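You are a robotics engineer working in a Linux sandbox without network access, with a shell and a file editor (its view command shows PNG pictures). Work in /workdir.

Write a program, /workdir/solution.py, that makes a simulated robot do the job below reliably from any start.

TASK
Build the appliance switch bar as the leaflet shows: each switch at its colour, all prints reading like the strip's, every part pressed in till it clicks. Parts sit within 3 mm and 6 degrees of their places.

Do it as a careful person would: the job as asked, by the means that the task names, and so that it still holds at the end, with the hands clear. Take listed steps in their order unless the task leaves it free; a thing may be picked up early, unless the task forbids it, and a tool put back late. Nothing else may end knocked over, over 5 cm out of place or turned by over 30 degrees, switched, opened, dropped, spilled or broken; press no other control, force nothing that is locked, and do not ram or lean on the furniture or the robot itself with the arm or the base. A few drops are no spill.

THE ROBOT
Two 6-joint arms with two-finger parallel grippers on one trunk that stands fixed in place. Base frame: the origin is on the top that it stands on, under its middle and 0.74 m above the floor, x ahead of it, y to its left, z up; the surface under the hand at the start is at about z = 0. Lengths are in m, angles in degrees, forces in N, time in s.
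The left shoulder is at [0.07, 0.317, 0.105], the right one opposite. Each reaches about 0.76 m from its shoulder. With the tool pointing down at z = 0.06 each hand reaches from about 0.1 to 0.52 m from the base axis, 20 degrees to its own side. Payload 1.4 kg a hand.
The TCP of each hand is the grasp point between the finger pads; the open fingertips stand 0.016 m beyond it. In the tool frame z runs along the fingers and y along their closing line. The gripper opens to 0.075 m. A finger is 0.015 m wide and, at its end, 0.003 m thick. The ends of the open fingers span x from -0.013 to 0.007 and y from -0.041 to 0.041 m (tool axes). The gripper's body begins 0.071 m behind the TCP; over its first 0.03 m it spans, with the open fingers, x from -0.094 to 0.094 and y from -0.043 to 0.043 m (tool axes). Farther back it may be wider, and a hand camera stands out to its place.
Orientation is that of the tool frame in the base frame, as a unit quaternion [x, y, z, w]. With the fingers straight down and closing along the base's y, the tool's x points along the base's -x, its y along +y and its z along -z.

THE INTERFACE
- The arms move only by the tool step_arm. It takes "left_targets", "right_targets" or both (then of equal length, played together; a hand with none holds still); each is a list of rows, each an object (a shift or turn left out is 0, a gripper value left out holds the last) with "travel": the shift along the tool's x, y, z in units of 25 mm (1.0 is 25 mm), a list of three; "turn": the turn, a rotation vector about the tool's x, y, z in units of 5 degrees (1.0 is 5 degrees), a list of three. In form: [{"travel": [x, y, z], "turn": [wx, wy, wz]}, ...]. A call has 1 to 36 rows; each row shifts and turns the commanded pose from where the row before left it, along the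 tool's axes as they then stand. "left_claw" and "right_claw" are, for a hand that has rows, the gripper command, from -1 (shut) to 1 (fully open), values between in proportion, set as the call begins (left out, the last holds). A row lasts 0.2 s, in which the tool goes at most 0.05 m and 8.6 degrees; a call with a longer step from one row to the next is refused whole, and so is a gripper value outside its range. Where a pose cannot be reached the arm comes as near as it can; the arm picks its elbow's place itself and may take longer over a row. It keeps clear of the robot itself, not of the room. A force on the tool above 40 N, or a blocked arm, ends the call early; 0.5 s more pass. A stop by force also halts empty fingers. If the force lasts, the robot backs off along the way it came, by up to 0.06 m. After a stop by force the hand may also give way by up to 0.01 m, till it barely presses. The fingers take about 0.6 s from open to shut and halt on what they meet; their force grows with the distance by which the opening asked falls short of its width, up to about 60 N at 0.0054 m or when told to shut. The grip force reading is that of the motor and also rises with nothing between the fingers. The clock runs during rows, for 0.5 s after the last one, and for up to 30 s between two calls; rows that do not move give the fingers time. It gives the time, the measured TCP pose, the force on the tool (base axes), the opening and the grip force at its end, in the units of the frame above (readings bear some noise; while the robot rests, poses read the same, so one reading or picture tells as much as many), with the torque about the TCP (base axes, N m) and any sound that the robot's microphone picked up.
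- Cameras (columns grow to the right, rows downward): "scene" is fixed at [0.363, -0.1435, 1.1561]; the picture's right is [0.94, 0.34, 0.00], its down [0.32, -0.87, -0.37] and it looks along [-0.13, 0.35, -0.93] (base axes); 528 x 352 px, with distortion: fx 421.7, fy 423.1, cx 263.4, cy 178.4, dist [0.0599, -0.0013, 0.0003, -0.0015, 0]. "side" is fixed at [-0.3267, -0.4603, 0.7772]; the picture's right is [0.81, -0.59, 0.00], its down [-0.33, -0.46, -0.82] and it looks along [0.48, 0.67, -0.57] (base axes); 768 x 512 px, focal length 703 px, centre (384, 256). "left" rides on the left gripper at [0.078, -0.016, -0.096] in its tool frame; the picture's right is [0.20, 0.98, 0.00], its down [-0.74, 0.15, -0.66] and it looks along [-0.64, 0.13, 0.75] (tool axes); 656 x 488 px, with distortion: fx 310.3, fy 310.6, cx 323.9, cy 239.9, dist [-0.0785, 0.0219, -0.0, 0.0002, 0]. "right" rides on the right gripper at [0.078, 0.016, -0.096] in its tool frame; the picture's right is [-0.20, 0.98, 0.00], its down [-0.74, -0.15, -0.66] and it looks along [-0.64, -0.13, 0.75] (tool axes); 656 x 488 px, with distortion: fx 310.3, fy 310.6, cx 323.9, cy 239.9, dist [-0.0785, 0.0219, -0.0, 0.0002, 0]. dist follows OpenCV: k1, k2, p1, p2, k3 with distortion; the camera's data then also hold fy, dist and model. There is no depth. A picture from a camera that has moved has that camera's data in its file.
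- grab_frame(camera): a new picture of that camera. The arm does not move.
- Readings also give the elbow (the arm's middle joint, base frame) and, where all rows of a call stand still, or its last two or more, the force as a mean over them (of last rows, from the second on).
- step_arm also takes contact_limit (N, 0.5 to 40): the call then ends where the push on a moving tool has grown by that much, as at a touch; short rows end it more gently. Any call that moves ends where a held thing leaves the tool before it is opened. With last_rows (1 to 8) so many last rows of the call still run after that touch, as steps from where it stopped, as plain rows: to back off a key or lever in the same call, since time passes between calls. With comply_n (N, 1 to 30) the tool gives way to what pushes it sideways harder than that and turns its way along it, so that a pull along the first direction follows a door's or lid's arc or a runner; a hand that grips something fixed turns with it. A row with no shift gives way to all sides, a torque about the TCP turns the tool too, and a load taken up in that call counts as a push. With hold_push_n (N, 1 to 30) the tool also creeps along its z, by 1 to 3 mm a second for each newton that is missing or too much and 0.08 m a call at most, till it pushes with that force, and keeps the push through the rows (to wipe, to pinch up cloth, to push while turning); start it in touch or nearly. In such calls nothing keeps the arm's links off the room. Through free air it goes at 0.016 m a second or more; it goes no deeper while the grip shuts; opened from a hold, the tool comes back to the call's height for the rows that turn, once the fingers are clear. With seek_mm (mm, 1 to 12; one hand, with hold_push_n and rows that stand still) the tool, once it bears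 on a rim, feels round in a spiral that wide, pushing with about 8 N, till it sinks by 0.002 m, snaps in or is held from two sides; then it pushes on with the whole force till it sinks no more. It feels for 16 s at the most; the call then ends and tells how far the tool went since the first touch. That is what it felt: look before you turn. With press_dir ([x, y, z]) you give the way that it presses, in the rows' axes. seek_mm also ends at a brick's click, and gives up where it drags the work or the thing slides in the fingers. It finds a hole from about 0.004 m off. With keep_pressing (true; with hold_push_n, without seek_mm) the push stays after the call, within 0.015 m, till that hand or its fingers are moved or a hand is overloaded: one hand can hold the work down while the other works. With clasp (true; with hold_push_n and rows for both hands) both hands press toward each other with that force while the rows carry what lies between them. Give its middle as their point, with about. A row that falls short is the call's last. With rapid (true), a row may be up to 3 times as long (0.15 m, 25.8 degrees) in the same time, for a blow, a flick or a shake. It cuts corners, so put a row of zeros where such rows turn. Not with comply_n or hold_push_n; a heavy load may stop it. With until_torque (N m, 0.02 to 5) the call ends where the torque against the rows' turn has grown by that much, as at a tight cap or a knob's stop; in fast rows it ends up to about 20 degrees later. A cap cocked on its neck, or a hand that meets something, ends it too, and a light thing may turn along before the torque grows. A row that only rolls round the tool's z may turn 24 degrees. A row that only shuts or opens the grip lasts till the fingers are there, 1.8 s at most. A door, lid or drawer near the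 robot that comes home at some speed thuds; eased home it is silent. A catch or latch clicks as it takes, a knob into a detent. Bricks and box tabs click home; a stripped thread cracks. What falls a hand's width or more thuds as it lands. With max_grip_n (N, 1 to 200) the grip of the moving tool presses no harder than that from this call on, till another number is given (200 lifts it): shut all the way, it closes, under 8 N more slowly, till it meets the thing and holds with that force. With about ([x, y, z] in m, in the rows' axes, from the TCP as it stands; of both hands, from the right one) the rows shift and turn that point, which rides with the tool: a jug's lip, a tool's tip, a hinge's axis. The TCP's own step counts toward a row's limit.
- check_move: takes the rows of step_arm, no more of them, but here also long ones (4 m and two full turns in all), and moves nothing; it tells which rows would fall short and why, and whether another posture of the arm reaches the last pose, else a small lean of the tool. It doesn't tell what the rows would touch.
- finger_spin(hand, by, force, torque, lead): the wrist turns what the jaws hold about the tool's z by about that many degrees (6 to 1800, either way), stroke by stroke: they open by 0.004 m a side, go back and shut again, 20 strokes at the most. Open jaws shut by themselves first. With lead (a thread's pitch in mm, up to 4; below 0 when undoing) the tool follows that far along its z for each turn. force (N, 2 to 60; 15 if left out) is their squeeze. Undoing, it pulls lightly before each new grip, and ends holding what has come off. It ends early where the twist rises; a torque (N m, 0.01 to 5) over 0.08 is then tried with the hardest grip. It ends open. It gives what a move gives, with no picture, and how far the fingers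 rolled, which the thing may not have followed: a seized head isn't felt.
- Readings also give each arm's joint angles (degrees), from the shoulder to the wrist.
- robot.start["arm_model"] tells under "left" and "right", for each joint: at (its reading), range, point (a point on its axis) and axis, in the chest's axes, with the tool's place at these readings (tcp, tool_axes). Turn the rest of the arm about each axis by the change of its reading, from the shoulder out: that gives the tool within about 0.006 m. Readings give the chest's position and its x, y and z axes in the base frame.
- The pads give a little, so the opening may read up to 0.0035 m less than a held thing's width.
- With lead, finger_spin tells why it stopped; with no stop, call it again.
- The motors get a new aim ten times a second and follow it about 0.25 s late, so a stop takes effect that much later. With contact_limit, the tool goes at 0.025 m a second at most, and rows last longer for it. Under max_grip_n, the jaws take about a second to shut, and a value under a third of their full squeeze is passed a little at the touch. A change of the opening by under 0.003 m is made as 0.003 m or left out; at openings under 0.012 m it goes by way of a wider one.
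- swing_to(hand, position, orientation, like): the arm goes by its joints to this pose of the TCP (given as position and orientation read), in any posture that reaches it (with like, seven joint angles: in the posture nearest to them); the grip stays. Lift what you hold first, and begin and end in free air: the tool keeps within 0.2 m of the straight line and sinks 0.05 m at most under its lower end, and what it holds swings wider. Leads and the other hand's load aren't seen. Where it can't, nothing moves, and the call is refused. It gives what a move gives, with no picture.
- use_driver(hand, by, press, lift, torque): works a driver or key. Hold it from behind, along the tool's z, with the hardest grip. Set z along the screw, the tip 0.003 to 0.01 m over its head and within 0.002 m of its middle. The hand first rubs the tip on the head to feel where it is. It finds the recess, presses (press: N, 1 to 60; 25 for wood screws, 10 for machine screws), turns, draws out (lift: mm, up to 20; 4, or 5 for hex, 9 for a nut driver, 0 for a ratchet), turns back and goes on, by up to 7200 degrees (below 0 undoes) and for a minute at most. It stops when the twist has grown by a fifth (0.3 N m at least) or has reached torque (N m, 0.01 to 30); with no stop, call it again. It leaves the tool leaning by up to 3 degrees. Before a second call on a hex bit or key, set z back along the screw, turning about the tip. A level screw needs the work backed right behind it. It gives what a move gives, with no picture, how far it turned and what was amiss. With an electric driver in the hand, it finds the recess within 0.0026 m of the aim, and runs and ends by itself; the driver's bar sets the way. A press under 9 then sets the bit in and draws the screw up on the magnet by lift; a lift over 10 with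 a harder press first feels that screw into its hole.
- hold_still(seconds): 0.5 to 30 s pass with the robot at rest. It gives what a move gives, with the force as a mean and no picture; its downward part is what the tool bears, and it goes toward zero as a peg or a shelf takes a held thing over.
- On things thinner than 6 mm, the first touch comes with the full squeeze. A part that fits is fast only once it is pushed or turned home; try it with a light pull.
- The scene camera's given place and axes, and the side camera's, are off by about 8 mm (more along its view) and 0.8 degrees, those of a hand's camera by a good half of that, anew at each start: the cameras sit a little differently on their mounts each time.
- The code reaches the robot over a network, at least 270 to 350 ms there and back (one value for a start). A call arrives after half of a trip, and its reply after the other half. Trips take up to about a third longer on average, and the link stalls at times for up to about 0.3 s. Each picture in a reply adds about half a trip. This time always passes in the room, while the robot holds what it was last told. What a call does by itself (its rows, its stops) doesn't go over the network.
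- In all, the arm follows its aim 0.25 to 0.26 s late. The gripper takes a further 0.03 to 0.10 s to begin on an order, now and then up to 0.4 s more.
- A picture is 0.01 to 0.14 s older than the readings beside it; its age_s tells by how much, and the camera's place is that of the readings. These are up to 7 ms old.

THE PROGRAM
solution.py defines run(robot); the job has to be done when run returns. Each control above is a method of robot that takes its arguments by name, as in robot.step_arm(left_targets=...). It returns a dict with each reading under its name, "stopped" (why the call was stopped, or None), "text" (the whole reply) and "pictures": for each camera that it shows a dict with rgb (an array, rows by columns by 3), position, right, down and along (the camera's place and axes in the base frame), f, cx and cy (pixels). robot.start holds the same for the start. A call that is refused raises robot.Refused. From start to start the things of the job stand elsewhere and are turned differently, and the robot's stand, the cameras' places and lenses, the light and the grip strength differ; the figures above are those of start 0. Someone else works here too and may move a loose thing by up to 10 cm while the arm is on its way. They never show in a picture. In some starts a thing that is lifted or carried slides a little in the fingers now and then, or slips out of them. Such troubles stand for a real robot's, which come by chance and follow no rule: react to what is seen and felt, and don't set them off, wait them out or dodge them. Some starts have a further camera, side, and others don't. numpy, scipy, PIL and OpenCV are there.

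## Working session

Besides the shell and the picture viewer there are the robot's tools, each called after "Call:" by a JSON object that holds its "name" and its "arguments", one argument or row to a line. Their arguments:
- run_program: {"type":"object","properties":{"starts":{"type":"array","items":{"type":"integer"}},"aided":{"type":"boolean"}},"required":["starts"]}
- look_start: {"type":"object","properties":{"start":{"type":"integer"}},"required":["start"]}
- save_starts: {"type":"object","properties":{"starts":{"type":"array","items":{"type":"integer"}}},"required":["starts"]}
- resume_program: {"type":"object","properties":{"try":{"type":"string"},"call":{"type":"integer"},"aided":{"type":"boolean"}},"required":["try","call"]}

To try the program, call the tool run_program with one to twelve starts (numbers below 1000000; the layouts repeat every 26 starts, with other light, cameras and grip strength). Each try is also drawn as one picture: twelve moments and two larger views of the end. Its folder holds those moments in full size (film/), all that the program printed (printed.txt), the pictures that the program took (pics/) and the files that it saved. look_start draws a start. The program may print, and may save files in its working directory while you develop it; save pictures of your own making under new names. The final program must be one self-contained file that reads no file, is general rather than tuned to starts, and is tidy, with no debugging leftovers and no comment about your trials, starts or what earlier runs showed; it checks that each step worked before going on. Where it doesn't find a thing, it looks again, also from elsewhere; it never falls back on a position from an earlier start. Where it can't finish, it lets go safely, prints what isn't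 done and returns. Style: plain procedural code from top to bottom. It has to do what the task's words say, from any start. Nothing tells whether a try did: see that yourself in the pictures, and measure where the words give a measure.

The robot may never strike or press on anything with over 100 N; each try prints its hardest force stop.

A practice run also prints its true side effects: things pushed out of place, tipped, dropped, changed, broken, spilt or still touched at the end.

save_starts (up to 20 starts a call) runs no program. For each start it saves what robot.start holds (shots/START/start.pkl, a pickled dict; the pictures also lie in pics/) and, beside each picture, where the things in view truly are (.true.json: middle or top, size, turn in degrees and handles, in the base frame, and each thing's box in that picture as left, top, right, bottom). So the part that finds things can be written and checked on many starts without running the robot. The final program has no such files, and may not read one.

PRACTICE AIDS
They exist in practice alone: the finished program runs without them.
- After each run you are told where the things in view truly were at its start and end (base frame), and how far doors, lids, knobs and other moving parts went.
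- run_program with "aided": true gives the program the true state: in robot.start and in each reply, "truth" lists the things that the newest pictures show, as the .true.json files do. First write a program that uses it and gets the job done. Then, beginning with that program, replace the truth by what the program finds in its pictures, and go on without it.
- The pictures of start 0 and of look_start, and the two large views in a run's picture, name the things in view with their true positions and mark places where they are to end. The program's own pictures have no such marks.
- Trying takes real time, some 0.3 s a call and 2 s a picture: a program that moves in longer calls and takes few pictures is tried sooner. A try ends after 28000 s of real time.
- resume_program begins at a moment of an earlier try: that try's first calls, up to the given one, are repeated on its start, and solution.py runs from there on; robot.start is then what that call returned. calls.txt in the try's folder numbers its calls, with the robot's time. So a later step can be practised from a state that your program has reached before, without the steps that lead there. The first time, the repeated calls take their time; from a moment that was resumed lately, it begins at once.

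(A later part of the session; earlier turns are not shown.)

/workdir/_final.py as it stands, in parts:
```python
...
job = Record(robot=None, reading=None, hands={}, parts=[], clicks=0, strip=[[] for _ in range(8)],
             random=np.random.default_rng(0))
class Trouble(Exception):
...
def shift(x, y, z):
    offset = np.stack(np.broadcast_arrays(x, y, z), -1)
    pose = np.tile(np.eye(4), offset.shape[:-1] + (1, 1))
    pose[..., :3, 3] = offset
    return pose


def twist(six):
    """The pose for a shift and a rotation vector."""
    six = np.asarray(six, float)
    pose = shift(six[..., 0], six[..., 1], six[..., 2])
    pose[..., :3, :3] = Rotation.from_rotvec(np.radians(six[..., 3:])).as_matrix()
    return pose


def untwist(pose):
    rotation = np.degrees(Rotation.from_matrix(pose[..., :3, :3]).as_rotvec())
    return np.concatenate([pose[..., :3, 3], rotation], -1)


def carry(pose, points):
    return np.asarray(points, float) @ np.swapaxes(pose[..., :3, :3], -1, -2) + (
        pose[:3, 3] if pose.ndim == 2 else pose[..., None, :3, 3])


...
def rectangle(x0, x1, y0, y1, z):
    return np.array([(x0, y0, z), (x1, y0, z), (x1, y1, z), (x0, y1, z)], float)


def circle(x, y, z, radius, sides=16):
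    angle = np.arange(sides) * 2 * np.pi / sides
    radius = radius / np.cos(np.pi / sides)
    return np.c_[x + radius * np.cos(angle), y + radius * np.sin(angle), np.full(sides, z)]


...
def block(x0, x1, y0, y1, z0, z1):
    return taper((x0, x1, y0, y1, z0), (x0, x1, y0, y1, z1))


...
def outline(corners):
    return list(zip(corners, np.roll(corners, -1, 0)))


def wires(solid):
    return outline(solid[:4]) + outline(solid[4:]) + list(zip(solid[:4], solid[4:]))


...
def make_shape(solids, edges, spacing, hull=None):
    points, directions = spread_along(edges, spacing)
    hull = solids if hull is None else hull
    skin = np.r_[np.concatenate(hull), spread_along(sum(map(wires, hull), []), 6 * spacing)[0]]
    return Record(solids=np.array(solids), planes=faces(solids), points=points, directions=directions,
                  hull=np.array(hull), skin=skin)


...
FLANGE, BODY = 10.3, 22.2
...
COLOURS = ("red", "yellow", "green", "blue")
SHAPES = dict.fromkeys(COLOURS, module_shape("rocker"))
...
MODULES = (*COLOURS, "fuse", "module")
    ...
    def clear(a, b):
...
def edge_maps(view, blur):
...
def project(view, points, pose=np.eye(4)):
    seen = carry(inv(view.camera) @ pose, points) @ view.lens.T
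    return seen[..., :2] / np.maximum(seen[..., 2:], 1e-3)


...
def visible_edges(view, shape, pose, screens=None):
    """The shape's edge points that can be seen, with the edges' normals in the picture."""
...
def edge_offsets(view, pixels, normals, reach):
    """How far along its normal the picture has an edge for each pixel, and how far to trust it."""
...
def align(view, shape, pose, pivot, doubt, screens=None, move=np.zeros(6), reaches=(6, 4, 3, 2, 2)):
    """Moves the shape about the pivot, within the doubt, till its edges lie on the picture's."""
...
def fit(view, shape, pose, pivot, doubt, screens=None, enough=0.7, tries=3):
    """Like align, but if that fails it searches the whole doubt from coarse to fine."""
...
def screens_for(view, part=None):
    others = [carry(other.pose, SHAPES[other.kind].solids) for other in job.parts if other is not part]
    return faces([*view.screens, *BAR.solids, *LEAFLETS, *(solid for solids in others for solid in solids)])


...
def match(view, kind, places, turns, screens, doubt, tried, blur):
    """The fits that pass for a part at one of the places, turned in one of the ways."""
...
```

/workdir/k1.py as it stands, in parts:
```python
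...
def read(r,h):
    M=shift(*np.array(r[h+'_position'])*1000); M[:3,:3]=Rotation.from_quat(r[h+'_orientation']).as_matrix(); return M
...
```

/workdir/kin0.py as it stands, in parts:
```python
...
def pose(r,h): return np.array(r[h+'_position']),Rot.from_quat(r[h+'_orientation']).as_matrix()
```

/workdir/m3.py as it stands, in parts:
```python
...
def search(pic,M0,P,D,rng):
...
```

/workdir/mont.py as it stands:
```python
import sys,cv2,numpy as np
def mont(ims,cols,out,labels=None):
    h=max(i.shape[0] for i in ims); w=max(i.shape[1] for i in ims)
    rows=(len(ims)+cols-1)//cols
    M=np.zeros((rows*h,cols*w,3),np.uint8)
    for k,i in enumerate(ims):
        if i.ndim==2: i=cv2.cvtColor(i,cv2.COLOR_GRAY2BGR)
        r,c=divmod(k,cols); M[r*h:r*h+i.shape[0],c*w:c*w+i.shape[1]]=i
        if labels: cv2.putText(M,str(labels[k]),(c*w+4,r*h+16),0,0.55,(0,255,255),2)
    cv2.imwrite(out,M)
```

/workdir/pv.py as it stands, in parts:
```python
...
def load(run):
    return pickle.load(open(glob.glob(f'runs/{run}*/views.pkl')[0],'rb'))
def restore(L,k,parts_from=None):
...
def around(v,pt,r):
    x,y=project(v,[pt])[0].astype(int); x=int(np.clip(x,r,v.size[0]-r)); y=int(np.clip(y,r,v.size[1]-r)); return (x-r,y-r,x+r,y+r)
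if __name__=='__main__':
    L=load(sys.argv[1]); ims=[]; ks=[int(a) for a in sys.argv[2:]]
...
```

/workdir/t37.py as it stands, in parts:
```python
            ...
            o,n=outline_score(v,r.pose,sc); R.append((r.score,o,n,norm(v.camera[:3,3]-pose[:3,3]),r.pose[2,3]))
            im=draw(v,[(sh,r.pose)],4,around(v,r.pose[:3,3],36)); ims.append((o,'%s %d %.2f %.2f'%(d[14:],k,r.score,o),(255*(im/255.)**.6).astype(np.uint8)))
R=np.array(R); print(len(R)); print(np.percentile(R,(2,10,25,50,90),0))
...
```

```bash
cd /workdir; export OMP_NUM_THREADS=1; cat > y10.py <<'E'
from pv import *
import re,os
out=[]
for f in sorted(glob.glob('runs/04[78]*/dev.txt')+glob.glob('runs/03[67]*/dev.txt')):
    run=f.split('/')[1]; T=open(f).read().split('\n'); ev=[]
    for i,l in enumerate(T):
        m=re.match(r'\[\d+ \d+s v(\d+)\]   hold ([\d.]+) ([\d.]+) n (\d+) w [\d.]+ \[(.*)\]',l)
        if m and float(m[3])>float(m[2])+0.095:
            d=np.array(m[5].split(),float)
            nxt=[]
            for x in T[i+1:i+40]:
                if 'PICK' in x: break
                h=re.search(r'hold ([\d.]+) ([\d.]+) n \d+ w [\d.]+ \[(.*)\]',x)
                if h and float(h[2])>float(h[1])+0.095: nxt.append('%+.0f'%float(h[3].split()[4]))
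                if 'BLOCKED' in x: nxt.append('B')
                if 'FITTED' in x: nxt.append('F'); break
                if ' down' in x: nxt.append('d')
            ev.append((int(m[1]),d,' '.join(nxt), 'line' in T[i+1]))
    if not ev: continue
    L=pickle.load(open(f.replace('dev.txt','views.pkl'),'rb'))
    for k,d,nxt,line in ev:
        if not line: continue
        v=restore(L,k); part=v.hand.held
        if part is None or part.kind not in MODULES: continue
        shape, screens, pads = SHAPES[part.kind], screens_for(v, part), v.tool @ shift(0, 0, 10)
        st=align(v, shape, part.pose, pads, (0.4, 0.3, 0.4, 0.4, 0.5, 0.4), screens)
        sl=align(v, shape, part.pose@twist(d), pads, (0.4, 0.3, 0.4, 0.4, 0.5, 0.4), screens)
        print(run,k,part.kind,'%.2f %d -> %.2f %d'%(st.score,st.count,sl.score,sl.count),'gain %.2f'%(sl.score*min(1,sl.count/max(st.count,1))-st.score),d[[0,2,4]],nxt,flush=True)
        out.append((run,k,L[k],d,nxt))
    del L
pickle.dump(out,open('slides.pkl','wb'))
E
time python y10.py
```

```text
036_start78 48 green 0.61 167 -> 0.72 167 gain 0.11 [0.9 1.5 0.6] B B F
036_start78 99 fuse 0.70 160 -> 0.85 161 gain 0.15 [ 0.1  0.2 -3. ] F
036_start78 107 fuse 0.76 160 -> 0.86 160 gain 0.10 [ 0.9 -0.9  2.2] F
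036_start78 131 fuse 0.68 161 -> 0.81 161 gain 0.14 [0.2 0.7 1.4] +2 F
036_start78 132 fuse 0.65 145 -> 0.94 144 gain 0.29 [ 0.2 -1.2  2.5] F
036_start79 34 green 0.72 169 -> 0.82 169 gain 0.10 [-0.2  0.4 -0.5] -3 F
036_start79 35 green 0.66 169 -> 0.78 172 gain 0.13 [ 0.8  0.2 -3.2] F
036_start79 92 fuse 0.78 162 -> 0.88 164 gain 0.10 [ 0.5 -0.5  3.5] F
036_start79 112 fuse 0.74 163 -> 0.82 162 gain 0.07 [-0.6 -0.7 -1.4] F
036_start80 40 green 0.68 165 -> 0.84 169 gain 0.16 [0.4 0.4 2.5] B -0 F
036_start80 43 green 0.73 169 -> 0.73 169 gain -0.01 [-0.   0.1 -0. ] F
036_start80 64 yellow 0.58 167 -> 0.57 167 gain -0.01 [ 0.  -0.   0.1] -5 F
036_start80 65 yellow 0.59 167 -> 0.71 156 gain 0.08 [ 0.7  0.9 -5.4] F
036_start80 81 red 0.57 167 -> 0.68 154 gain 0.05 [ 0.5 -0.5 -5.9] -4 -0 -4 B B B +10 d
036_start80 82 red 0.53 154 -> 0.66 155 gain 0.14 [ 0.8  0.4 -3.8] -0 -4 B B B +10 d
036_start80 83 red 0.54 155 -> 0.55 155 gain 0.01 [ 0.   0.  -0.1] -4 B B B +10 d
036_start80 84 red 0.53 155 -> 0.64 157 gain 0.11 [ 1.7  1.2 -3.7] B B B +10 d
036_start80 103 fuse 0.64 145 -> 0.80 145 gain 0.16 [ 0.1  0.3 -3.5] F
036_start80 122 fuse 0.64 161 -> 0.87 165 gain 0.23 [ 0.2 -0.3  4. ] F
036_start80 134 fuse 0.72 142 -> 0.96 141 gain 0.24 [ 0.1 -0.1  4.2] F
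036_start81 82 yellow 0.65 167 -> 0.78 169 gain 0.13 [-0.5 -0.5 -1.9] +0 F
036_start81 83 yellow 0.63 167 -> 0.75 168 gain 0.12 [0.6 1.2 0.5] F
036_start81 103 fuse 0.68 161 -> 0.80 163 gain 0.12 [-0.3 -0.3 -2.3] F
036_start81 118 fuse 0.69 156 -> 0.79 141 gain 0.03 [ 0.4  0.3 -3. ] F
036_start82 46 yellow 0.61 167 -> 0.71 167 gain 0.10 [ 0.5  1.6 -0.9] B B F
036_start82 57 red 0.64 167 -> 0.75 170 gain 0.11 [-0.9 -1.2 -2.1] -4 +2 B B
036_start82 60 red 0.66 170 -> 0.81 156 gain 0.08 [ 1.9  1.9 -4. ] +2 B B F
036_start82 61 red 0.64 156 -> 0.73 171 gain 0.09 [-0.2 -0.   1.5] B B F
036_start82 85 green 0.55 167 -> 0.68 163 gain 0.11 [-0.9 -1.2 -2. ] -2 -7 -3 B +2 B
036_start82 86 green 0.60 163 -> 0.75 170 gain 0.16 [ 1.   1.  -2.2] -7 -3 B +2 B
036_start82 87 green 0.51 170 -> 0.64 161 gain 0.09 [ 2.   1.6 -6.8] -3 B +2 B B
036_start82 88 green 0.57 160 -> 0.75 166 gain 0.18 [ 0.9  0.3 -3. ] B +2 B B
036_start82 90 green 0.57 168 -> 0.68 168 gain 0.11 [-0.3  0.1  2.5] B B +11 d
036_start82 101 green 0.60 168 -> 0.72 167 gain 0.12 [-1.6 -2.9 -0.3] F
036_start82 106 fuse 0.62 159 -> 0.72 161 gain 0.10 [-1.  -1.4 -2.2] -2 F
036_start82 107 fuse 0.72 145 -> 0.90 144 gain 0.17 [ 1.1  1.2 -2.2] F
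036_start82 127 fuse 0.59 160 -> 0.76 160 gain 0.16 [-0.8 -1.1 -2.1] -2 F
036_start82 128 fuse 0.63 141 -> 0.80 142 gain 0.16 [ 1.   1.1 -2.1] F
036_start82 141 fuse 0.62 159 -> 0.73 163 gain 0.11 [ 1.  -1.1  1.8] +2 F
036_start82 142 fuse 0.64 158 -> 0.77 145 gain 0.06 [-0.5  0.6  1.9] F
036_start83 46 green 0.64 169 -> 0.77 168 gain 0.12 [ 0.3 -0.6  1.8] F
036_start83 53 red 0.61 194 -> 0.85 165 gain 0.11 [-1.7  1.9 -1.8] F
036_start83 66 yellow 0.73 194 -> 0.86 154 gain -0.05 [-1.   1.3  1.7] F
036_start83 85 fuse 0.73 162 -> 0.84 170 gain 0.11 [ 0.8 -0.7  2.5] F
036_start83 95 fuse 0.77 166 -> 0.88 188 gain 0.11 [ 0.5 -0.6  3.4] F
036_start83 121 fuse 0.79 186 -> 0.91 187 gain 0.12 [ 0.5 -0.3  2.6] F
036_start84 46 red 0.64 168 -> 0.75 168 gain 0.11 [-1.1 -1.4 -1.7] B F
036_start84 82 green 0.63 168 -> 0.62 168 gain -0.01 [ 0.   0.1 -0. ] B F
036_start84 102 fuse 0.66 160 -> 0.78 160 gain 0.11 [-0.7 -0.9 -1.8] F
036_start84 113 fuse 0.68 161 -> 0.82 159 gain 0.12 [-0.6 -0.6 -2. ] F
036_start84 123 fuse 0.73 160 -> 0.89 162 gain 0.16 [ 0.7 -0.7  2.3] F
036_start85 31 red 0.67 167 -> 0.79 168 gain 0.12 [ 0.2 -0.   0.8] F
036_start85 81 fuse 0.59 157 -> 0.81 161 gain 0.22 [-0.7 -0.8 -2.1] -0 B F
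036_start85 82 fuse 0.70 162 -> 0.75 162 gain 0.04 [ 0.2  0.1 -0.5] B F
036_start85 89 fuse 0.65 161 -> 0.73 162 gain 0.08 [-0.7 -0.8 -1.7] -0 -2 F
036_start85 90 fuse 0.78 143 -> 0.76 143 gain -0.01 [ 0.   0.  -0.2] -2 F
036_start85 91 fuse 0.73 144 -> 0.88 145 gain 0.15 [ 0.9  1.  -1.8] F
036_start85 101 fuse 0.67 161 -> 0.80 162 gain 0.13 [ 0.7 -0.7  1.8] F
036_start86 74 blue 0.60 169 -> 0.77 168 gain 0.17 [-0.9  1.  -1.5] F
036_start86 131 fuse 0.69 162 -> 0.85 163 gain 0.16 [-0.1 -0.1  2.1] F
036_start86 150 fuse 0.74 145 -> 0.95 146 gain 0.21 [ 0.2 -0.2  3.6] F
036_start87 56 green 0.64 168 -> 0.77 167 gain 0.12 [-1.1 -1.3 -1.2] F
036_start87 92 yellow 0.58 169 -> 0.70 156 gain 0.07 [ 0.8  0.9 -4.5] +4 -0 F
036_start87 93 yellow 0.63 156 -> 0.79 168 gain 0.16 [-0.3  0.4  3.8] -0 F
036_start87 94 yellow 0.66 168 -> 0.76 169 gain 0.10 [-0.6 -1.  -0.2] F
036_start87 100 fuse 0.65 160 -> 0.88 163 gain 0.23 [ 0.5 -0.7  4.1] F
036_start87 112 fuse 0.69 147 -> 0.81 144 gain 0.10 [ 0.4  0.6 -3.6] F
036_start87 127 fuse 0.69 161 -> 0.85 164 gain 0.16 [-0.6 -0.6 -1.8] F
036_start87 139 fuse 0.69 157 -> 0.84 146 gain 0.08 [-0.4  0.3  2.4] F
036_start88 108 blue 0.61 161 -> 0.80 161 gain 0.19 [-1.2 -0.6 -1.7] F
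036_start88 146 fuse 0.65 155 -> 0.88 156 gain 0.23 [-0.7 -0.7 -1.9] F
036_start88 153 fuse 0.75 155 -> 0.87 156 gain 0.12 [ 0.4 -0.5  3.4] F
036_start88 160 fuse 0.70 155 -> 0.85 157 gain 0.15 [-0.5 -0.3 -1.9] F
036_start88 170 fuse 0.71 139 -> 0.83 139 gain 0.12 [ 0.8  0.9 -1.9] F
036_start89 65 red 0.60 167 -> 0.74 168 gain 0.14 [-0.9 -0.9 -1.6] B F
036_start89 86 fuse 0.67 161 -> 0.83 163 gain 0.16 [-1.  -1.1 -2.4] -2 F
036_start89 87 fuse 0.81 143 -> 0.93 142 gain 0.11 [ 1.   0.9 -1.9] F
036_start89 104 fuse 0.68 163 -> 0.82 163 gain 0.14 [ 0.4 -0.4  3.8] F
036_start89 125 fuse 0.65 161 -> 0.80 163 gain 0.16 [-0.3 -0.2 -1.7] -0 F
036_start89 127 fuse 0.72 145 -> 0.74 146 gain 0.02 [ 0.   0.1 -0.2] F
037_start100 96 fuse 0.74 159 -> 0.86 139 gain 0.01 [ 0.1  0.2 -3.2] F
037_start100 112 fuse 0.71 141 -> 0.82 140 gain 0.11 [ 0.2  0.2 -3.2] F
037_start88 41 green 0.53 162 -> 0.70 162 gain 0.17 [-0.1  0.4 -1.1] F
037_start88 74 yellow 0.61 161 -> 0.77 162 gain 0.16 [-0.8 -0.9 -1.5] B F
037_start88 86 fuse 0.71 156 -> 0.82 156 gain 0.12 [-0.5 -0.6 -2.2] B F
037_start88 102 fuse 0.75 155 -> 0.88 155 gain 0.14 [ 0.4 -0.5  3.5] F
037_start88 113 fuse 0.71 139 -> 0.91 138 gain 0.19 [ 0.  -0.1  3.1] F
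037_start88 128 fuse 0.64 156 -> 0.86 155 gain 0.21 [ 0.6 -0.3  1.9] F
037_start90 67 red 0.69 165 -> 0.80 169 gain 0.11 [ 1.   1.  -4.2] F
037_start90 78 yellow 0.66 166 -> 0.76 165 gain 0.10 [ 0.5 -0.5  1. ] F
037_start90 92 blue 0.59 167 -> 0.70 155 gain 0.06 [ 1.1  1.  -8.8] -3 B B +0 d
037_start90 93 blue 0.51 155 -> 0.63 156 gain 0.12 [ 1.8  1.5 -3.2] B B +0 d
037_start90 102 blue 0.58 166 -> 0.68 158 gain 0.06 [  3.1   2.8 -15.8] B B +3 B
037_start90 109 blue 0.50 158 -> 0.62 159 gain 0.12 [-1.8 -1.3  2.9] B +8 d
037_start90 118 blue 0.54 166 -> 0.64 157 gain 0.07 [ 0.5 -0.9 -7.4] -5 B B B +10 d
037_start90 119 blue 0.48 157 -> 0.66 152 gain 0.16 [ 2.1  1.8 -5.2] B B B +10 d
037_start90 128 blue 0.67 165 -> 0.67 165 gain 0.00 [ 0.  -0.   0.1] F
037_start90 148 fuse 0.60 162 -> 0.74 163 gain 0.13 [-0.5 -0.5 -2.3] -2 F
037_start90 149 fuse 0.67 163 -> 0.80 166 gain 0.13 [ 0.4  0.1 -2. ] F
037_start90 159 fuse 0.67 161 -> 0.79 159 gain 0.11 [ 0.8 -1.2  1.4] F
037_start91 36 blue 0.48 163 -> 0.75 164 gain 0.27 [ 0.9  2.3 -1. ] -0 F
037_start91 37 blue 0.59 164 -> 0.71 163 gain 0.11 [-0.8 -1.5 -0.2] F
037_start91 46 green 0.61 163 -> 0.72 162 gain 0.10 [-1.  -1.1 -1.4] F
037_start91 57 red 0.63 164 -> 0.63 164 gain -0.01 [ 0.1  0.1 -0.2] F
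037_start91 67 yellow 0.60 166 -> 0.80 170 gain 0.20 [ 0.2  0.2 -3.5] F
037_start91 78 fuse 0.75 159 -> 0.95 151 gain 0.15 [ 0.6 -0.5  3.4] F
037_start91 97 fuse 0.69 159 -> 0.79 156 gain 0.09 [-0.8 -0.9 -1.7] -2 F
037_start91 98 fuse 0.70 138 -> 0.84 140 gain 0.13 [ 0.7  0.8 -2.2] F
037_start91 109 fuse 0.76 157 -> 0.86 161 gain 0.11 [ 0.6 -0.8  4.1] F
037_start92 77 red 0.67 167 -> 0.78 167 gain 0.11 [-0.6  0.8 -0.2] F
037_start92 94 fuse 0.70 144 -> 0.97 144 gain 0.27 [-0.7  0.8  2.8] F
037_start92 104 fuse 0.72 160 -> 0.84 161 gain 0.12 [ 0.5 -0.3  2.6] F
037_start92 114 fuse 0.74 143 -> 0.88 144 gain 0.13 [-0.2  0.1  3.8] F
037_start92 126 fuse 0.72 144 -> 0.85 143 gain 0.12 [-0.4  0.5  3.4] F
037_start93 85 fuse 0.88 136 -> 0.99 136 gain 0.10 [-0.2 -0.2  1.9] F
037_start93 104 fuse 0.66 138 -> 0.86 137 gain 0.20 [ 1.   1.1 -2. ] F
037_start93 118 fuse 0.71 136 -> 0.89 133 gain 0.17 [ 0.  -0.   3.4] F
037_start94 47 red 0.64 165 -> 0.66 164 gain 0.01 [-0.1 -0.2  0. ] F
037_start94 82 green 0.61 165 -> 0.72 162 gain 0.10 [ 0.1  0.7 -0.7] F
037_start95 97 fuse 0.78 156 -> 0.89 157 gain 0.11 [ 0.2 -0.2  3.7] F
037_start95 114 fuse 0.68 142 -> 0.83 139 gain 0.13 [ 0.5  0.3 -3.6] F
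037_start95 122 fuse 0.67 141 -> 0.89 137 gain 0.19 [-0.2 -0.   3.1] F
037_start96 61 red 0.53 163 -> 0.75 149 gain 0.15 [ 1.  -0.1 -6.2] B B F
037_start96 78 green 0.61 163 -> 0.72 163 gain 0.10 [-0.8 -0.9 -1.8] -4 -6 B B +0 B +10 d
037_start96 79 green 0.60 163 -> 0.74 149 gain 0.08 [ 1.6  1.3 -4.1] -6 B B +0 B +10 d
037_start96 80 green 0.57 149 -> 0.66 149 gain 0.09 [ 2.1  1.3 -6.1] B B +0 B +10 d
037_start96 84 green 0.54 149 -> 0.56 149 gain 0.01 [-0.   0.   0.2] B +10 d
037_start96 88 green 0.54 162 -> 0.65 147 gain 0.05 [ 0.1 -0.8 -3.6] F
037_start96 99 fuse 0.71 155 -> 0.84 139 gain 0.05 [ 0.1  0.1 -3.9] F
037_start96 107 fuse 0.67 153 -> 0.79 155 gain 0.12 [-0.1  0.  -1.8] F
037_start96 117 fuse 0.77 155 -> 0.89 156 gain 0.12 [ 0.3 -0.3  3.9] F
037_start96 124 fuse 0.73 156 -> 0.87 158 gain 0.14 [ 0.3 -0.3  3.6] F
037_start97 49 red 0.63 169 -> 0.73 170 gain 0.10 [-1.  -1.1 -1.7] F
037_start97 70 green 0.60 163 -> 0.71 163 gain 0.11 [-1.2 -1.4 -1.4] F
037_start97 90 fuse 0.65 156 -> 0.85 157 gain 0.19 [-0.9 -1.  -2.1] B F
037_start97 98 fuse 0.71 157 -> 0.87 159 gain 0.16 [-0.6 -0.5 -2.1] F
037_start97 106 fuse 0.72 140 -> 0.90 140 gain 0.18 [ 0.2 -0.3  3.9] F
037_start98 55 green 0.59 162 -> 0.68 149 gain 0.04 [  2.8   2.3 -12.7] B +2 B -0 B
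037_start98 58 green 0.56 149 -> 0.69 160 gain 0.12 [-0.4 -0.1  2.2] B -0 B +10 d
037_start98 63 green 0.52 151 -> 0.53 150 gain 0.01 [-0. -0. -0.] B +10 d
037_start98 103 fuse 0.66 159 -> 0.80 156 gain 0.13 [-0.5 -0.5 -1.6] F
037_start98 110 fuse 0.75 158 -> 0.86 160 gain 0.11 [ 0.2 -0.1  3.4] F
037_start98 118 fuse 0.76 156 -> 0.87 163 gain 0.11 [ 0.4 -0.5  3.9] F
037_start99 77 fuse 0.74 160 -> 0.85 160 gain 0.11 [-0.4 -0.4 -1.4] F
037_start99 94 fuse 0.76 159 -> 0.87 163 gain 0.11 [ 0.7 -0.9  3.8] F
037_start99 106 fuse 0.70 160 -> 0.81 159 gain 0.11 [-0.7 -0.8 -1.5] F
047_start105 61 red 0.60 162 -> 0.73 149 gain 0.07 [ 0.4 -0.6 -5.3] -7 B B B +11 d
047_start105 62 red 0.55 149 -> 0.68 149 gain 0.13 [ 2.5  2.  -6.6] B B B +11 d
047_start105 104 fuse 0.68 156 -> 0.87 160 gain 0.19 [-0.9 -0.9 -2.3] F
047_start105 111 fuse 0.65 156 -> 0.86 156 gain 0.21 [-0.7 -0.7 -2. ] F
047_start106 71 green 0.53 162 -> 0.66 164 gain 0.13 [-1.1 -2.4  0.4] F
047_start106 88 red 0.59 163 -> 0.77 164 gain 0.18 [ 0.5 -0.4 -4.6] -6 B B -4 +3 -2 d
047_start106 89 red 0.52 164 -> 0.71 149 gain 0.13 [ 1.1  0.3 -6. ] B B -4 +3 -2 d
047_start106 94 red 0.52 149 -> 0.62 159 gain 0.10 [ 1.9  1.3 -4.3] +3 -2 d
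047_start106 95 red 0.41 155 -> 0.56 163 gain 0.15 [-1.4 -0.4  3.3] -2 d
047_start106 96 red 0.41 163 -> 0.56 169 gain 0.15 [ 1.   0.2 -2. ] d
047_start106 120 fuse 0.72 155 -> 0.83 155 gain 0.11 [-0.1  0.1 -2.1] F
047_start106 129 fuse 0.68 155 -> 0.69 155 gain 0.01 [ 0.  -0.   0.1] +3 F
047_start106 130 fuse 0.68 155 -> 0.85 154 gain 0.17 [ 0.6 -0.7  2.6] F
047_start107 69 blue 0.60 169 -> 0.60 169 gain 0.00 [0.  0.  0.1] F
047_start107 106 fuse 0.71 161 -> 0.81 145 gain 0.02 [ 0.4  0.5 -3.1] F
047_start107 113 fuse 0.75 159 -> 0.88 163 gain 0.14 [ 0.5 -0.6  3.7] F
047_start108 35 blue 0.62 168 -> 0.72 169 gain 0.10 [-0.1  1.4  2.1] -1 F
047_start108 36 blue 0.67 169 -> 0.80 169 gain 0.13 [ 0.7 -1.5 -0.9] F
047_start108 46 yellow 0.65 167 -> 0.79 168 gain 0.14 [-0.   0.2 -1.7] B B F
047_start108 59 red 0.60 168 -> 0.73 168 gain 0.14 [-0.9 -1.  -1.7] F
047_start108 78 green 0.58 168 -> 0.75 169 gain 0.17 [-1.2 -1.5 -1.6] F
047_start108 82 fuse 0.64 162 -> 0.88 163 gain 0.24 [-0.8 -0.8 -2.1] B F
047_start108 90 fuse 0.68 165 -> 0.82 166 gain 0.14 [-0.7 -0.7  1.7] -0 F
047_start108 91 fuse 0.76 165 -> 0.85 165 gain 0.10 [-0.1 -0.2 -0.3] F
047_start108 101 fuse 0.68 161 -> 0.85 163 gain 0.18 [-0.5 -0.5 -1.6] F
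047_start108 115 fuse 0.62 159 -> 0.90 162 gain 0.27 [ 0.7 -0.6  2.3] F
047_start109 40 red 0.65 169 -> 0.79 159 gain 0.09 [ 0.5  0.2 -6.1] B B F
047_start109 60 yellow 0.72 152 -> 0.84 154 gain 0.12 [ 0.1 -0.5  2. ] F
047_start109 87 fuse 0.61 147 -> 0.79 145 gain 0.17 [ 0.2 -0.   3.2] F
047_start109 100 fuse 0.68 160 -> 0.86 161 gain 0.19 [-0.1  0.3  3.5] F
047_start109 114 fuse 0.67 146 -> 0.80 144 gain 0.12 [-0.3  0.3  2.1] F
047_start109 127 fuse 0.62 161 -> 0.81 162 gain 0.19 [ 0.3 -0.   2.1] +2 F
047_start109 129 fuse 0.77 146 -> 0.89 144 gain 0.10 [-0.3 -0.   2.1] F
047_start110 55 red 0.54 149 -> 0.64 163 gain 0.10 [-1.4 -1.6  2. ] F
047_start110 79 fuse 0.63 136 -> 0.85 135 gain 0.21 [ 0.5  0.4 -3.4] F
047_start110 94 fuse 0.70 140 -> 0.81 136 gain 0.09 [ 0.3  0.2 -3.7] F
047_start110 105 fuse 0.68 156 -> 0.68 156 gain 0.00 [-0.1  0.1  0.2] +4 F
047_start110 107 fuse 0.73 138 -> 0.88 138 gain 0.14 [ 0.1 -0.1  4. ] F
047_start111 51 green 0.63 169 -> 0.75 169 gain 0.12 [-1.1 -1.5 -1.6] F
047_start111 60 yellow 0.74 168 -> 0.84 170 gain 0.10 [ 0.7 -0.5  2.1] -0 F
047_start111 61 yellow 0.79 171 -> 0.79 171 gain 0.00 [ 0.  -0.  -0.1] F
047_start111 78 red 0.65 168 -> 0.67 168 gain 0.01 [-0. -0. -0.] F
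047_start111 97 fuse 0.67 162 -> 0.90 164 gain 0.22 [ 0.8 -0.7  2.4] F
047_start111 104 fuse 0.66 161 -> 0.85 162 gain 0.18 [ 1.  -1.   2.1] F
047_start111 113 fuse 0.65 164 -> 0.84 148 gain 0.11 [ 1.2  1.3 -2.4] F
047_start112 39 red 0.64 168 -> 0.77 157 gain 0.08 [ 0.7  0.5 -6.1] B -0 B -7 B +12
047_start112 43 red 0.55 157 -> 0.55 157 gain 0.00 [-0. -0. -0.] B -7 B +12 d
047_start112 44 red 0.58 157 -> 0.69 153 gain 0.10 [ 2.   1.5 -6.6] B +12 d
047_start112 68 red 0.60 168 -> 0.69 172 gain 0.09 [-0.9 -1.  -1.6] F
047_start112 94 fuse 0.65 163 -> 0.82 175 gain 0.17 [ 0.4 -0.3  2.1] F
047_start112 101 fuse 0.63 162 -> 0.79 164 gain 0.16 [ 0.3 -0.3  3.4] F
047_start112 112 fuse 0.70 161 -> 0.83 145 gain 0.06 [-0.5  0.4  2.7] F
047_start113 38 blue 0.49 162 -> 0.59 164 gain 0.10 [ 0.4  2.2 -2.7] +2 F
047_start113 39 blue 0.60 165 -> 0.70 162 gain 0.09 [ 0.1 -0.8  1.7] F
047_start113 71 red 0.56 165 -> 0.68 165 gain 0.12 [ 0.6  0.7 -3.9] F
047_start113 106 fuse 0.66 158 -> 0.79 141 gain 0.04 [ 0.1  0.2 -3.8] F
047_start113 115 fuse 0.69 157 -> 0.68 157 gain -0.01 [-0.3  0.   0.1] F
047_start114 76 yellow 0.61 161 -> 0.71 160 gain 0.09 [-0.8 -0.9 -1.5] -3 +3 F
047_start114 77 yellow 0.62 160 -> 0.75 148 gain 0.08 [ 1.   0.8 -3.3] +3 F
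047_start114 78 yellow 0.62 148 -> 0.73 161 gain 0.11 [0.3 1.7 3.2] F
047_start114 86 fuse 0.68 155 -> 0.95 155 gain 0.27 [ 0.4 -0.4  3.6] F
047_start114 93 fuse 0.75 155 -> 0.86 153 gain 0.10 [ 0.5 -0.5  2.4] F
047_start114 104 fuse 0.58 155 -> 0.73 154 gain 0.15 [-0.6 -0.8 -1.7] -1 F
047_start114 106 fuse 0.74 138 -> 0.86 137 gain 0.12 [ 0.7  0.8 -1.4] F
047_start114 116 fuse 0.75 153 -> 0.86 156 gain 0.11 [ 0.5 -0.6  3.2] F
047_start115 70 green 0.62 149 -> 0.73 150 gain 0.11 [ 0.1 -0.3 -6.1] -6 B B B +10 d
047_start115 71 green 0.49 150 -> 0.60 149 gain 0.11 [ 2.2  1.4 -6.1] B B B +10 d
047_start115 102 fuse 0.64 157 -> 0.92 158 gain 0.28 [-0.8 -0.9 -2.4] F
047_start115 127 fuse 0.69 154 -> 0.88 156 gain 0.19 [ 0.9 -0.7  2.2] F
047_start115 141 fuse 0.67 159 -> 0.84 157 gain 0.16 [-0.6 -0.5 -1.7] F
048_start116 85 fuse 0.65 155 -> 0.87 158 gain 0.22 [ 0.9 -1.   1.9] F
048_start116 93 fuse 0.67 156 -> 0.83 156 gain 0.17 [ 0.8 -0.9  2.4] F
048_start116 102 fuse 0.66 156 -> 0.85 156 gain 0.19 [-0.6 -0.5 -1.7] F
048_start116 114 fuse 0.65 156 -> 0.80 157 gain 0.14 [ 0.6 -0.6  1.5] F
048_start117 53 green 0.61 164 -> 0.60 163 gain -0.01 [ 0.  -0.  -0.1] F
048_start117 104 fuse 0.71 158 -> 0.92 158 gain 0.22 [-1.  -1.  -2.6] F
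048_start117 112 fuse 0.71 161 -> 0.82 165 gain 0.11 [ 0.4 -0.5  3.4] F
048_start117 119 fuse 0.64 161 -> 0.87 162 gain 0.23 [-0.9 -0.9 -2.2] F
048_start118 78 red 0.64 177 -> 0.81 162 gain 0.10 [-0.8  1.  -1. ] B B F
048_start118 117 fuse 0.78 158 -> 0.79 159 gain 0.00 [-0.   0.1  0.2] +3 F
048_start118 118 fuse 0.78 158 -> 0.97 141 gain 0.09 [-0.5  0.4  2.9] F
048_start118 127 fuse 0.69 157 -> 0.80 156 gain 0.11 [ 0.5 -0.4  1.6] F
048_start118 138 fuse 0.64 159 -> 0.87 159 gain 0.23 [ 0.2 -0.2  3. ] F
048_start118 148 fuse 0.70 159 -> 0.88 162 gain 0.17 [ 0.3 -0.3  3.6] F
048_start119 94 fuse 0.72 159 -> 0.89 163 gain 0.17 [-0.8  1.   2.5] F
048_start119 106 fuse 0.77 162 -> 0.86 162 gain 0.10 [ 0.6 -0.5  2.5] F
048_start119 113 fuse 0.71 161 -> 0.86 164 gain 0.15 [-0.7  0.8  2.4] F
048_start120 69 green 0.57 166 -> 0.57 167 gain 0.00 [ 0.1 -0.  -0.1] +0 B B F
048_start120 72 green 0.61 166 -> 0.62 166 gain 0.01 [-0.  -0.   0.1] B B F
048_start120 101 fuse 0.60 159 -> 0.70 162 gain 0.09 [-0.7 -0.9 -1.9] -2 F
048_start120 102 fuse 0.69 145 -> 0.81 143 gain 0.11 [ 0.8  0.8 -1.9] F
048_start120 120 fuse 0.71 143 -> 0.85 141 gain 0.13 [ 0.4 -0.5  4.2] F
048_start120 133 fuse 0.74 162 -> 0.88 161 gain 0.13 [ 0.8 -0.8  2.4] +2 F
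048_start120 134 fuse 0.80 143 -> 0.95 144 gain 0.15 [-0.7  0.6  1.9] F
048_start121 105 fuse 0.76 160 -> 0.91 159 gain 0.14 [ 0.6 -0.7  2.9] F
048_start121 119 fuse 0.72 157 -> 0.85 155 gain 0.11 [-0.3  0.2  2.5] F
048_start121 131 fuse 0.68 140 -> 0.86 140 gain 0.18 [ 0.3  0.1 -2.3] F
048_start121 138 fuse 0.71 157 -> 0.81 160 gain 0.10 [ 0.1 -0.6  2.4] F
048_start122 40 blue 0.65 147 -> 0.76 147 gain 0.12 [ 1.1  1.2 -5.8] B -4 B B +6 d
048_start122 42 blue 0.56 147 -> 0.67 147 gain 0.12 [ 0.9  0.2 -3.6] B B +6 d
048_start122 75 red 0.64 147 -> 0.76 147 gain 0.12 [ 0.5 -0.  -3.4] B B F
048_start122 96 green 0.56 162 -> 0.68 148 gain 0.06 [-0.1 -0.6 -5.1] F
048_start122 106 fuse 0.68 157 -> 0.81 157 gain 0.13 [ 0.  -0.  -3.6] F
048_start122 128 fuse 0.78 156 -> 0.89 157 gain 0.11 [ 0.3 -0.3  3.6] F
048_start122 135 fuse 0.73 157 -> 0.87 157 gain 0.14 [ 0.2 -0.2  3.7] F
048_start122 142 fuse 0.73 157 -> 0.85 157 gain 0.12 [ 0.3 -0.1  2.9] F
048_start123 69 green 0.73 169 -> 0.85 150 gain 0.02 [0.6 0.2 2.7] F
048_start123 76 fuse 0.62 162 -> 0.85 161 gain 0.22 [-0.5 -0.4 -2.2] F
048_start123 83 fuse 0.63 163 -> 0.82 164 gain 0.19 [ 0.1  0.  -3.6] F
048_start123 91 fuse 0.65 162 -> 0.91 158 gain 0.23 [-0.6 -0.3 -2.6] F
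048_start123 104 fuse 0.72 159 -> 0.90 156 gain 0.16 [ 0.6 -0.3  2.6] +2 F
048_start123 106 fuse 0.83 138 -> 0.95 137 gain 0.11 [-0.3 -0.1  1.8] F
048_start124 64 red 0.58 166 -> 0.73 169 gain 0.15 [-0.8 -0.9 -1.5] F
048_start124 76 blue 0.62 169 -> 0.74 160 gain 0.08 [  2.3   1.5 -14.5] B B B +10 d
048_start124 83 blue 0.64 166 -> 0.64 166 gain 0.00 [ 0.1  0.  -0.1] F
048_start124 90 fuse 0.78 161 -> 0.87 162 gain 0.09 [ 0.7 -0.8  3.4] F
048_start124 108 fuse 0.60 161 -> 0.72 161 gain 0.12 [-0.5 -0.4 -1.5] -2 F
048_start124 109 fuse 0.71 143 -> 0.82 142 gain 0.11 [ 0.7  0.6 -2.2] F
048_start124 119 fuse 0.66 160 -> 0.82 168 gain 0.17 [ 0.6 -0.7  1.6] F
048_start125 40 blue 0.63 163 -> 0.75 165 gain 0.12 [-0.3  0.1 -1.9] F
048_start125 61 green 0.56 163 -> 0.56 163 gain 0.00 [-0.1 -0.1  0.2] -9 -5 B -0 B B +14 d -3 d
048_start125 62 green 0.59 163 -> 0.70 148 gain 0.04 [ 0.9  0.4 -9.4] -5 B -0 B B +14 d -3 d
048_start125 63 green 0.45 148 -> 0.72 148 gain 0.26 [ 0.9 -0.1 -5.3] B -0 B B +14 d -3 d
048_start125 65 green 0.50 153 -> 0.51 154 gain 0.01 [ 0.   0.  -0.2] B B +14 d -3 d
048_start125 73 green 0.58 164 -> 0.69 150 gain 0.05 [ 0.8  0.5 -8.3] -8 +2 B B B +12 d
048_start125 74 green 0.45 150 -> 0.59 148 gain 0.14 [ 1.6  0.2 -7.5] +2 B B B +12 d
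048_start125 75 green 0.40 149 -> 0.57 163 gain 0.17 [0.8 1.3 2.3] B B B +12 d
048_start125 92 red 0.65 163 -> 0.73 149 gain 0.02 [ 0.5  0.2 -8.3] B -5 B
048_start125 97 red 0.55 148 -> 0.68 149 gain 0.13 [ 2.   1.5 -4.7] B B +10 d
048_start125 107 red 0.60 164 -> 0.70 163 gain 0.09 [-0.9 -1.6 -0.6] B +0 -4 F
048_start125 109 red 0.67 163 -> 0.69 163 gain 0.02 [-0.1 -0.1  0. ] -4 F
048_start125 110 red 0.65 163 -> 0.75 150 gain 0.04 [ 1.3  1.1 -3.8] F
048_start125 119 fuse 0.61 157 -> 0.75 165 gain 0.13 [ 0.  -0.1 -4. ] F
048_start125 129 fuse 0.58 160 -> 0.70 162 gain 0.12 [-0.7 -0.7 -1.8] -2 B F
048_start125 130 fuse 0.57 143 -> 0.74 144 gain 0.17 [ 1.   1.  -2.3] B F
048_start125 146 fuse 0.74 138 -> 0.99 137 gain 0.25 [ 0.2 -0.1  4.3] F
048_start125 161 fuse 0.65 142 -> 0.81 140 gain 0.14 [ 0.1  0.1 -3.7] F
048_start126 37 blue 0.54 164 -> 0.70 164 gain 0.16 [ 0.8  1.8 -0.9] F
048_start126 70 yellow 0.64 168 -> 0.74 169 gain 0.10 [-0.6 -0.4 -1.6] F
048_start126 99 fuse 0.70 155 -> 0.85 159 gain 0.15 [ 0.4 -0.1  2.2] F
048_start126 110 fuse 0.65 161 -> 0.80 157 gain 0.13 [-0.3 -0.2 -1.8] F
048_start127 97 fuse 0.68 160 -> 0.88 160 gain 0.20 [-0.9 -1.1 -1.9] F
048_start127 137 fuse 0.72 144 -> 0.92 143 gain 0.19 [ 0.4 -0.6  4. ] F
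real	0m12.347s
user	0m9.870s
sys	0m2.240s
```

```bash
cd /workdir; export OMP_NUM_THREADS=1; cat > y11.py <<'E'
from pv import *
S=pickle.load(open('slides.pkl','rb'))
def hitdraw(v,shape,pose,screens,box,z):
    x0,y0,x1,y1=box
    im=cv2.resize(np.clip(v.rgb[y0:y1,x0:x1,::-1],0,255).astype(np.uint8),None,fx=z,fy=z,interpolation=cv2.INTER_CUBIC)
    pts,n=visible_edges(v,shape,pose,screens); px=project(v,pts,pose); off,tr=edge_offsets(v,px,n,2)
    for (x,y),o,t in zip(px,off,tr):
        cv2.circle(im,(int(round((x-x0+.5)*z-.5)),int(round((y-y0+.5)*z-.5))),2,(255,255,0) if t>0 and abs(o)<.8 else (255,0,255),-1)
    return im
if __name__=='__main__':
  ims=[];labs=[]
  for run,k in (('048_start125',62),('048_start124',76),('047_start105',61)):
    e,d=[(s[2],s[3]) for s in S if s[0]==run and s[1]==k][0]
    v=restore({k:e},k); part=v.hand.held
    shape, screens, pads = SHAPES[part.kind], screens_for(v, part), v.tool @ shift(0, 0, 10)
    box=around(v,carry(part.pose,(0,0,-3)),62)
    for pose in (part.pose,part.pose@twist(d)):
        r=align(v, shape, pose, pads, (0.4, 0.3, 0.4, 0.4, 0.5, 0.4), screens)
        ims.append(hitdraw(v,shape,r.pose,screens,box,4)); labs.append('%s %d %.2f'%(run[-3:],k,r.score))
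  mont(ims[::2]+ims[1::2],3,'v/a.png',labs[::2]+labs[1::2])
E
python y11.py
```

```text
(no output)
```

View /workdir/v/a.png

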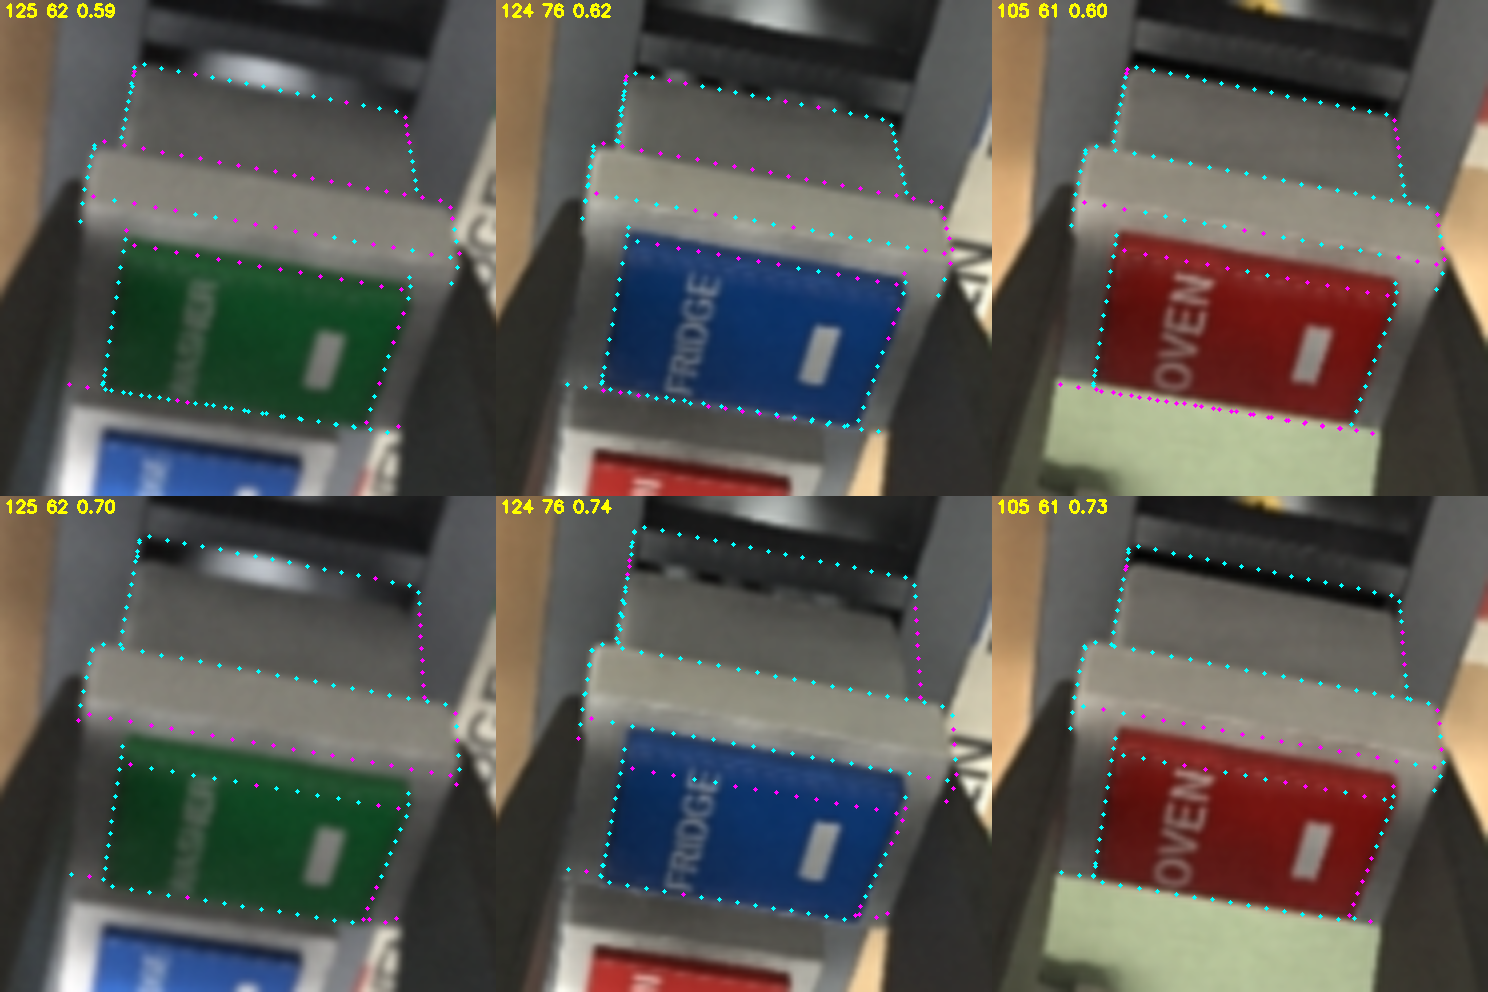

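```bash
cd /workdir; export OMP_NUM_THREADS=1; cat > y12.py <<'E'
from pv import *
import re,os
out=[]
for f in sorted(glob.glob('runs/04[78]*/dev.txt')+glob.glob('runs/037*/dev.txt')):
    run=f.split('/')[1]; T=open(f).read().split('\n'); seqs=[]; cur=None
    for i,l in enumerate(T):
        m=re.match(r'\[\d+ \d+s v(\d+)\] PLACE (\w+) .* True',l)
        if m and m[2] in MODULES: cur=dict(run=run,kind=m[2],ks=[],pick=int(m[1]),end=''); seqs.append(cur); continue
        if cur is None: continue
        m=re.match(r'\[\d+ \d+s v(\d+)\]   hold',l)
        if m and 'B' not in cur['end']: cur['ks'].append(int(m[1]))
        if 'BLOCKED' in l: cur['end']+='B'
        if 'FITTED' in l: cur['end']+='F'; cur=None
        elif 'TROUBLE' in l: cur['end']+='T'; cur=None
    L=pickle.load(open(f.replace('dev.txt','views.pkl'),'rb'))
    for s in seqs:
        if not s['ks'] or s['kind']=='fuse' and len(out)%3: continue
        s['views']=[]
        for k in [s['pick']]+s['ks']:
            v=restore(L,k); part=v.hand.held
            if part is None: break
            x0,y0,x1,y1=around(v,carry(part.pose,(0,0,-3)),110)
            lens=v.lens.copy(); lens[:2,2]-=(x0,y0)
            w=Record(rgb=v.rgb[y0:y1,x0:x1].astype(np.float16),lens=lens,size=np.array([220,220]),camera=v.camera,tool=v.tool,edge_maps={},screens=v.screens,planes=screens_for(v,part),grip=v.hand.grip,parts=[p for p in job.parts if p.fitted])
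            s['views'].append(w)
        else: out.append(s)
    del L
print(len(out),sum(len(s['views']) for s in out))
pickle.dump(out,open('seqs.pkl','wb'))
E
time python y12.py; ls -la seqs.pkl
cat > y13.py <<'E'
from pv import *
S=pickle.load(open('seqs.pkl','rb'))
def shape_of(face,base=False,top=True,fl=12.4,bd=10.2,ln=BODY,rk=9.65,rh=3):
    flange, body = block(-fl, fl, -19, 19, 0, FLANGE), block(-bd, bd, -16.45, 16.45, -ln, 0)
    rocker = block(-rk, rk, -14.4, 14.4, FLANGE, FLANGE + rh)
    edges = wires(flange) + wires(body)[:4] + wires(body)[8:]
    if face=='rocker': return make_shape([flange, body, rocker], edges + wires(rocker)[0 if base else 4:], 2)
    edges += outline(rectangle(-8.7, 8.7, -14.6, 14.6, FLANGE + 0.25))
    return make_shape([flange, body], edges, 2)
def check(v,shape,grip,leeway,rule):
    pads=v.tool@shift(0,0,10); pose=v.tool@grip
    st=align(v,shape,pose,pads,leeway,v.planes)
    sl=fit(v,shape,pose,pads,(3,0.8,3,1.5,6,1.5),v.planes,0.72)
    r=sl if rule(st,sl) else st
    v.edge_maps.clear()
    return (inv(v.tool)@r.pose if r.score>=0.45 else grip),r.score
def replay(s,shape,rule,kick=None):
    V=s['views']; grip=V[0].grip; G=[]
    for i,v in enumerate(V):
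        v.rgb=v.rgb.astype(np.float32)
        if i==1 and kick is not None: grip=shift(0,0,10)@twist(kick)@shift(0,0,-10)@grip
        grip,sc=check(v,shape,grip,(1.2,0.7,1.2,1,1,1) if i==0 else (0.4,0.3,0.4,0.4,0.5,0.4),rule); G.append((grip,sc))
        v.rgb=v.rgb.astype(np.float16)
    return G
old=lambda st,sl: sl.score>st.score+0.1
cnt=lambda st,sl: sl.score*min(1,sl.count/max(st.count,1))>st.score+0.1
def summary(name,shape,rule,kinds=COLOURS,kick=False):
    R=[];rng=np.random.default_rng(1)
    for s in S:
        if s['kind'] not in kinds: continue
        G=replay(s,shape,rule,np.array([rng.normal()*1.5,0,rng.normal()*1.5,0,rng.choice([-1,1])*rng.uniform(4,10),0]) if kick else None)
        tip=shift(0,0,-BODY)
        d=untwist(inv(G[0][0]@tip)@G[-1][0]@tip); e=untwist(inv(s['views'][0].grip@tip)@G[-1][0]@tip)
        R.append((d[0],d[4],e[4],G[-1][1],G[0][1]))
    R=np.array(R)
    print(name,'kick' if kick else '','n',len(R),'>4deg %d >2.5 %d'%((abs(R[:,1])>4).sum(),(abs(R[:,1])>2.5).sum()),'tip>0.7mm %d >1.2 %d'%((abs(R[:,0])>.7).sum(),(abs(R[:,0])>1.2).sum()),'median abs',np.median(abs(R[:,:3]),0),'mean',R.mean(0),flush=True)
if __name__=='__main__':
    summary('old',shape_of('rocker'),old)
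    summary('old cnt',shape_of('rocker'),cnt)
    summary('base',shape_of('rocker',True),old)
    summary('base cnt',shape_of('rocker',True),cnt)
    summary('old',shape_of('rocker'),old,kick=True)
    summary('base cnt',shape_of('rocker',True),cnt,kick=True)
E
time python y13.py
```

```text
170 648
-rw-r--r-- 1 agent agent 202922022 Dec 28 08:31 seqs.pkl
old  n 156 >4deg 20 >2.5 25 tip>0.7mm 27 >1.2 25 median abs [0.15 0.27 0.48] mean [ 0.59 -1.28 -1.33  0.72  0.77]
old cnt  n 156 >4deg 7 >2.5 11 tip>0.7mm 17 >1.2 13 median abs [0.14 0.21 0.44] mean [ 0.18 -0.55 -0.58  0.72  0.77]
base  n 156 >4deg 2 >2.5 5 tip>0.7mm 16 >1.2 3 median abs [0.14 0.41 0.7 ] mean [ 0.01 -0.49 -0.52  0.73  0.75]
base cnt  n 156 >4deg 2 >2.5 4 tip>0.7mm 14 >1.2 4 median abs [0.15 0.41 0.67] mean [-0.   -0.46 -0.52  0.72  0.75]
old kick n 156 >4deg 46 >2.5 64 tip>0.7mm 80 >1.2 60 median abs [0.72 1.88 1.82] mean [ 0.23 -0.7  -0.73  0.72  0.77]
base cnt kick n 156 >4deg 14 >2.5 22 tip>0.7mm 49 >1.2 23 median abs [0.42 1.37 1.34] mean [-0.14 -0.13 -0.2   0.73  0.74]
real	0m13.328s
user	0m12.238s
sys	0m1.736s

real	3m43.696s
user	3m36.615s
sys	0m3.979s
```

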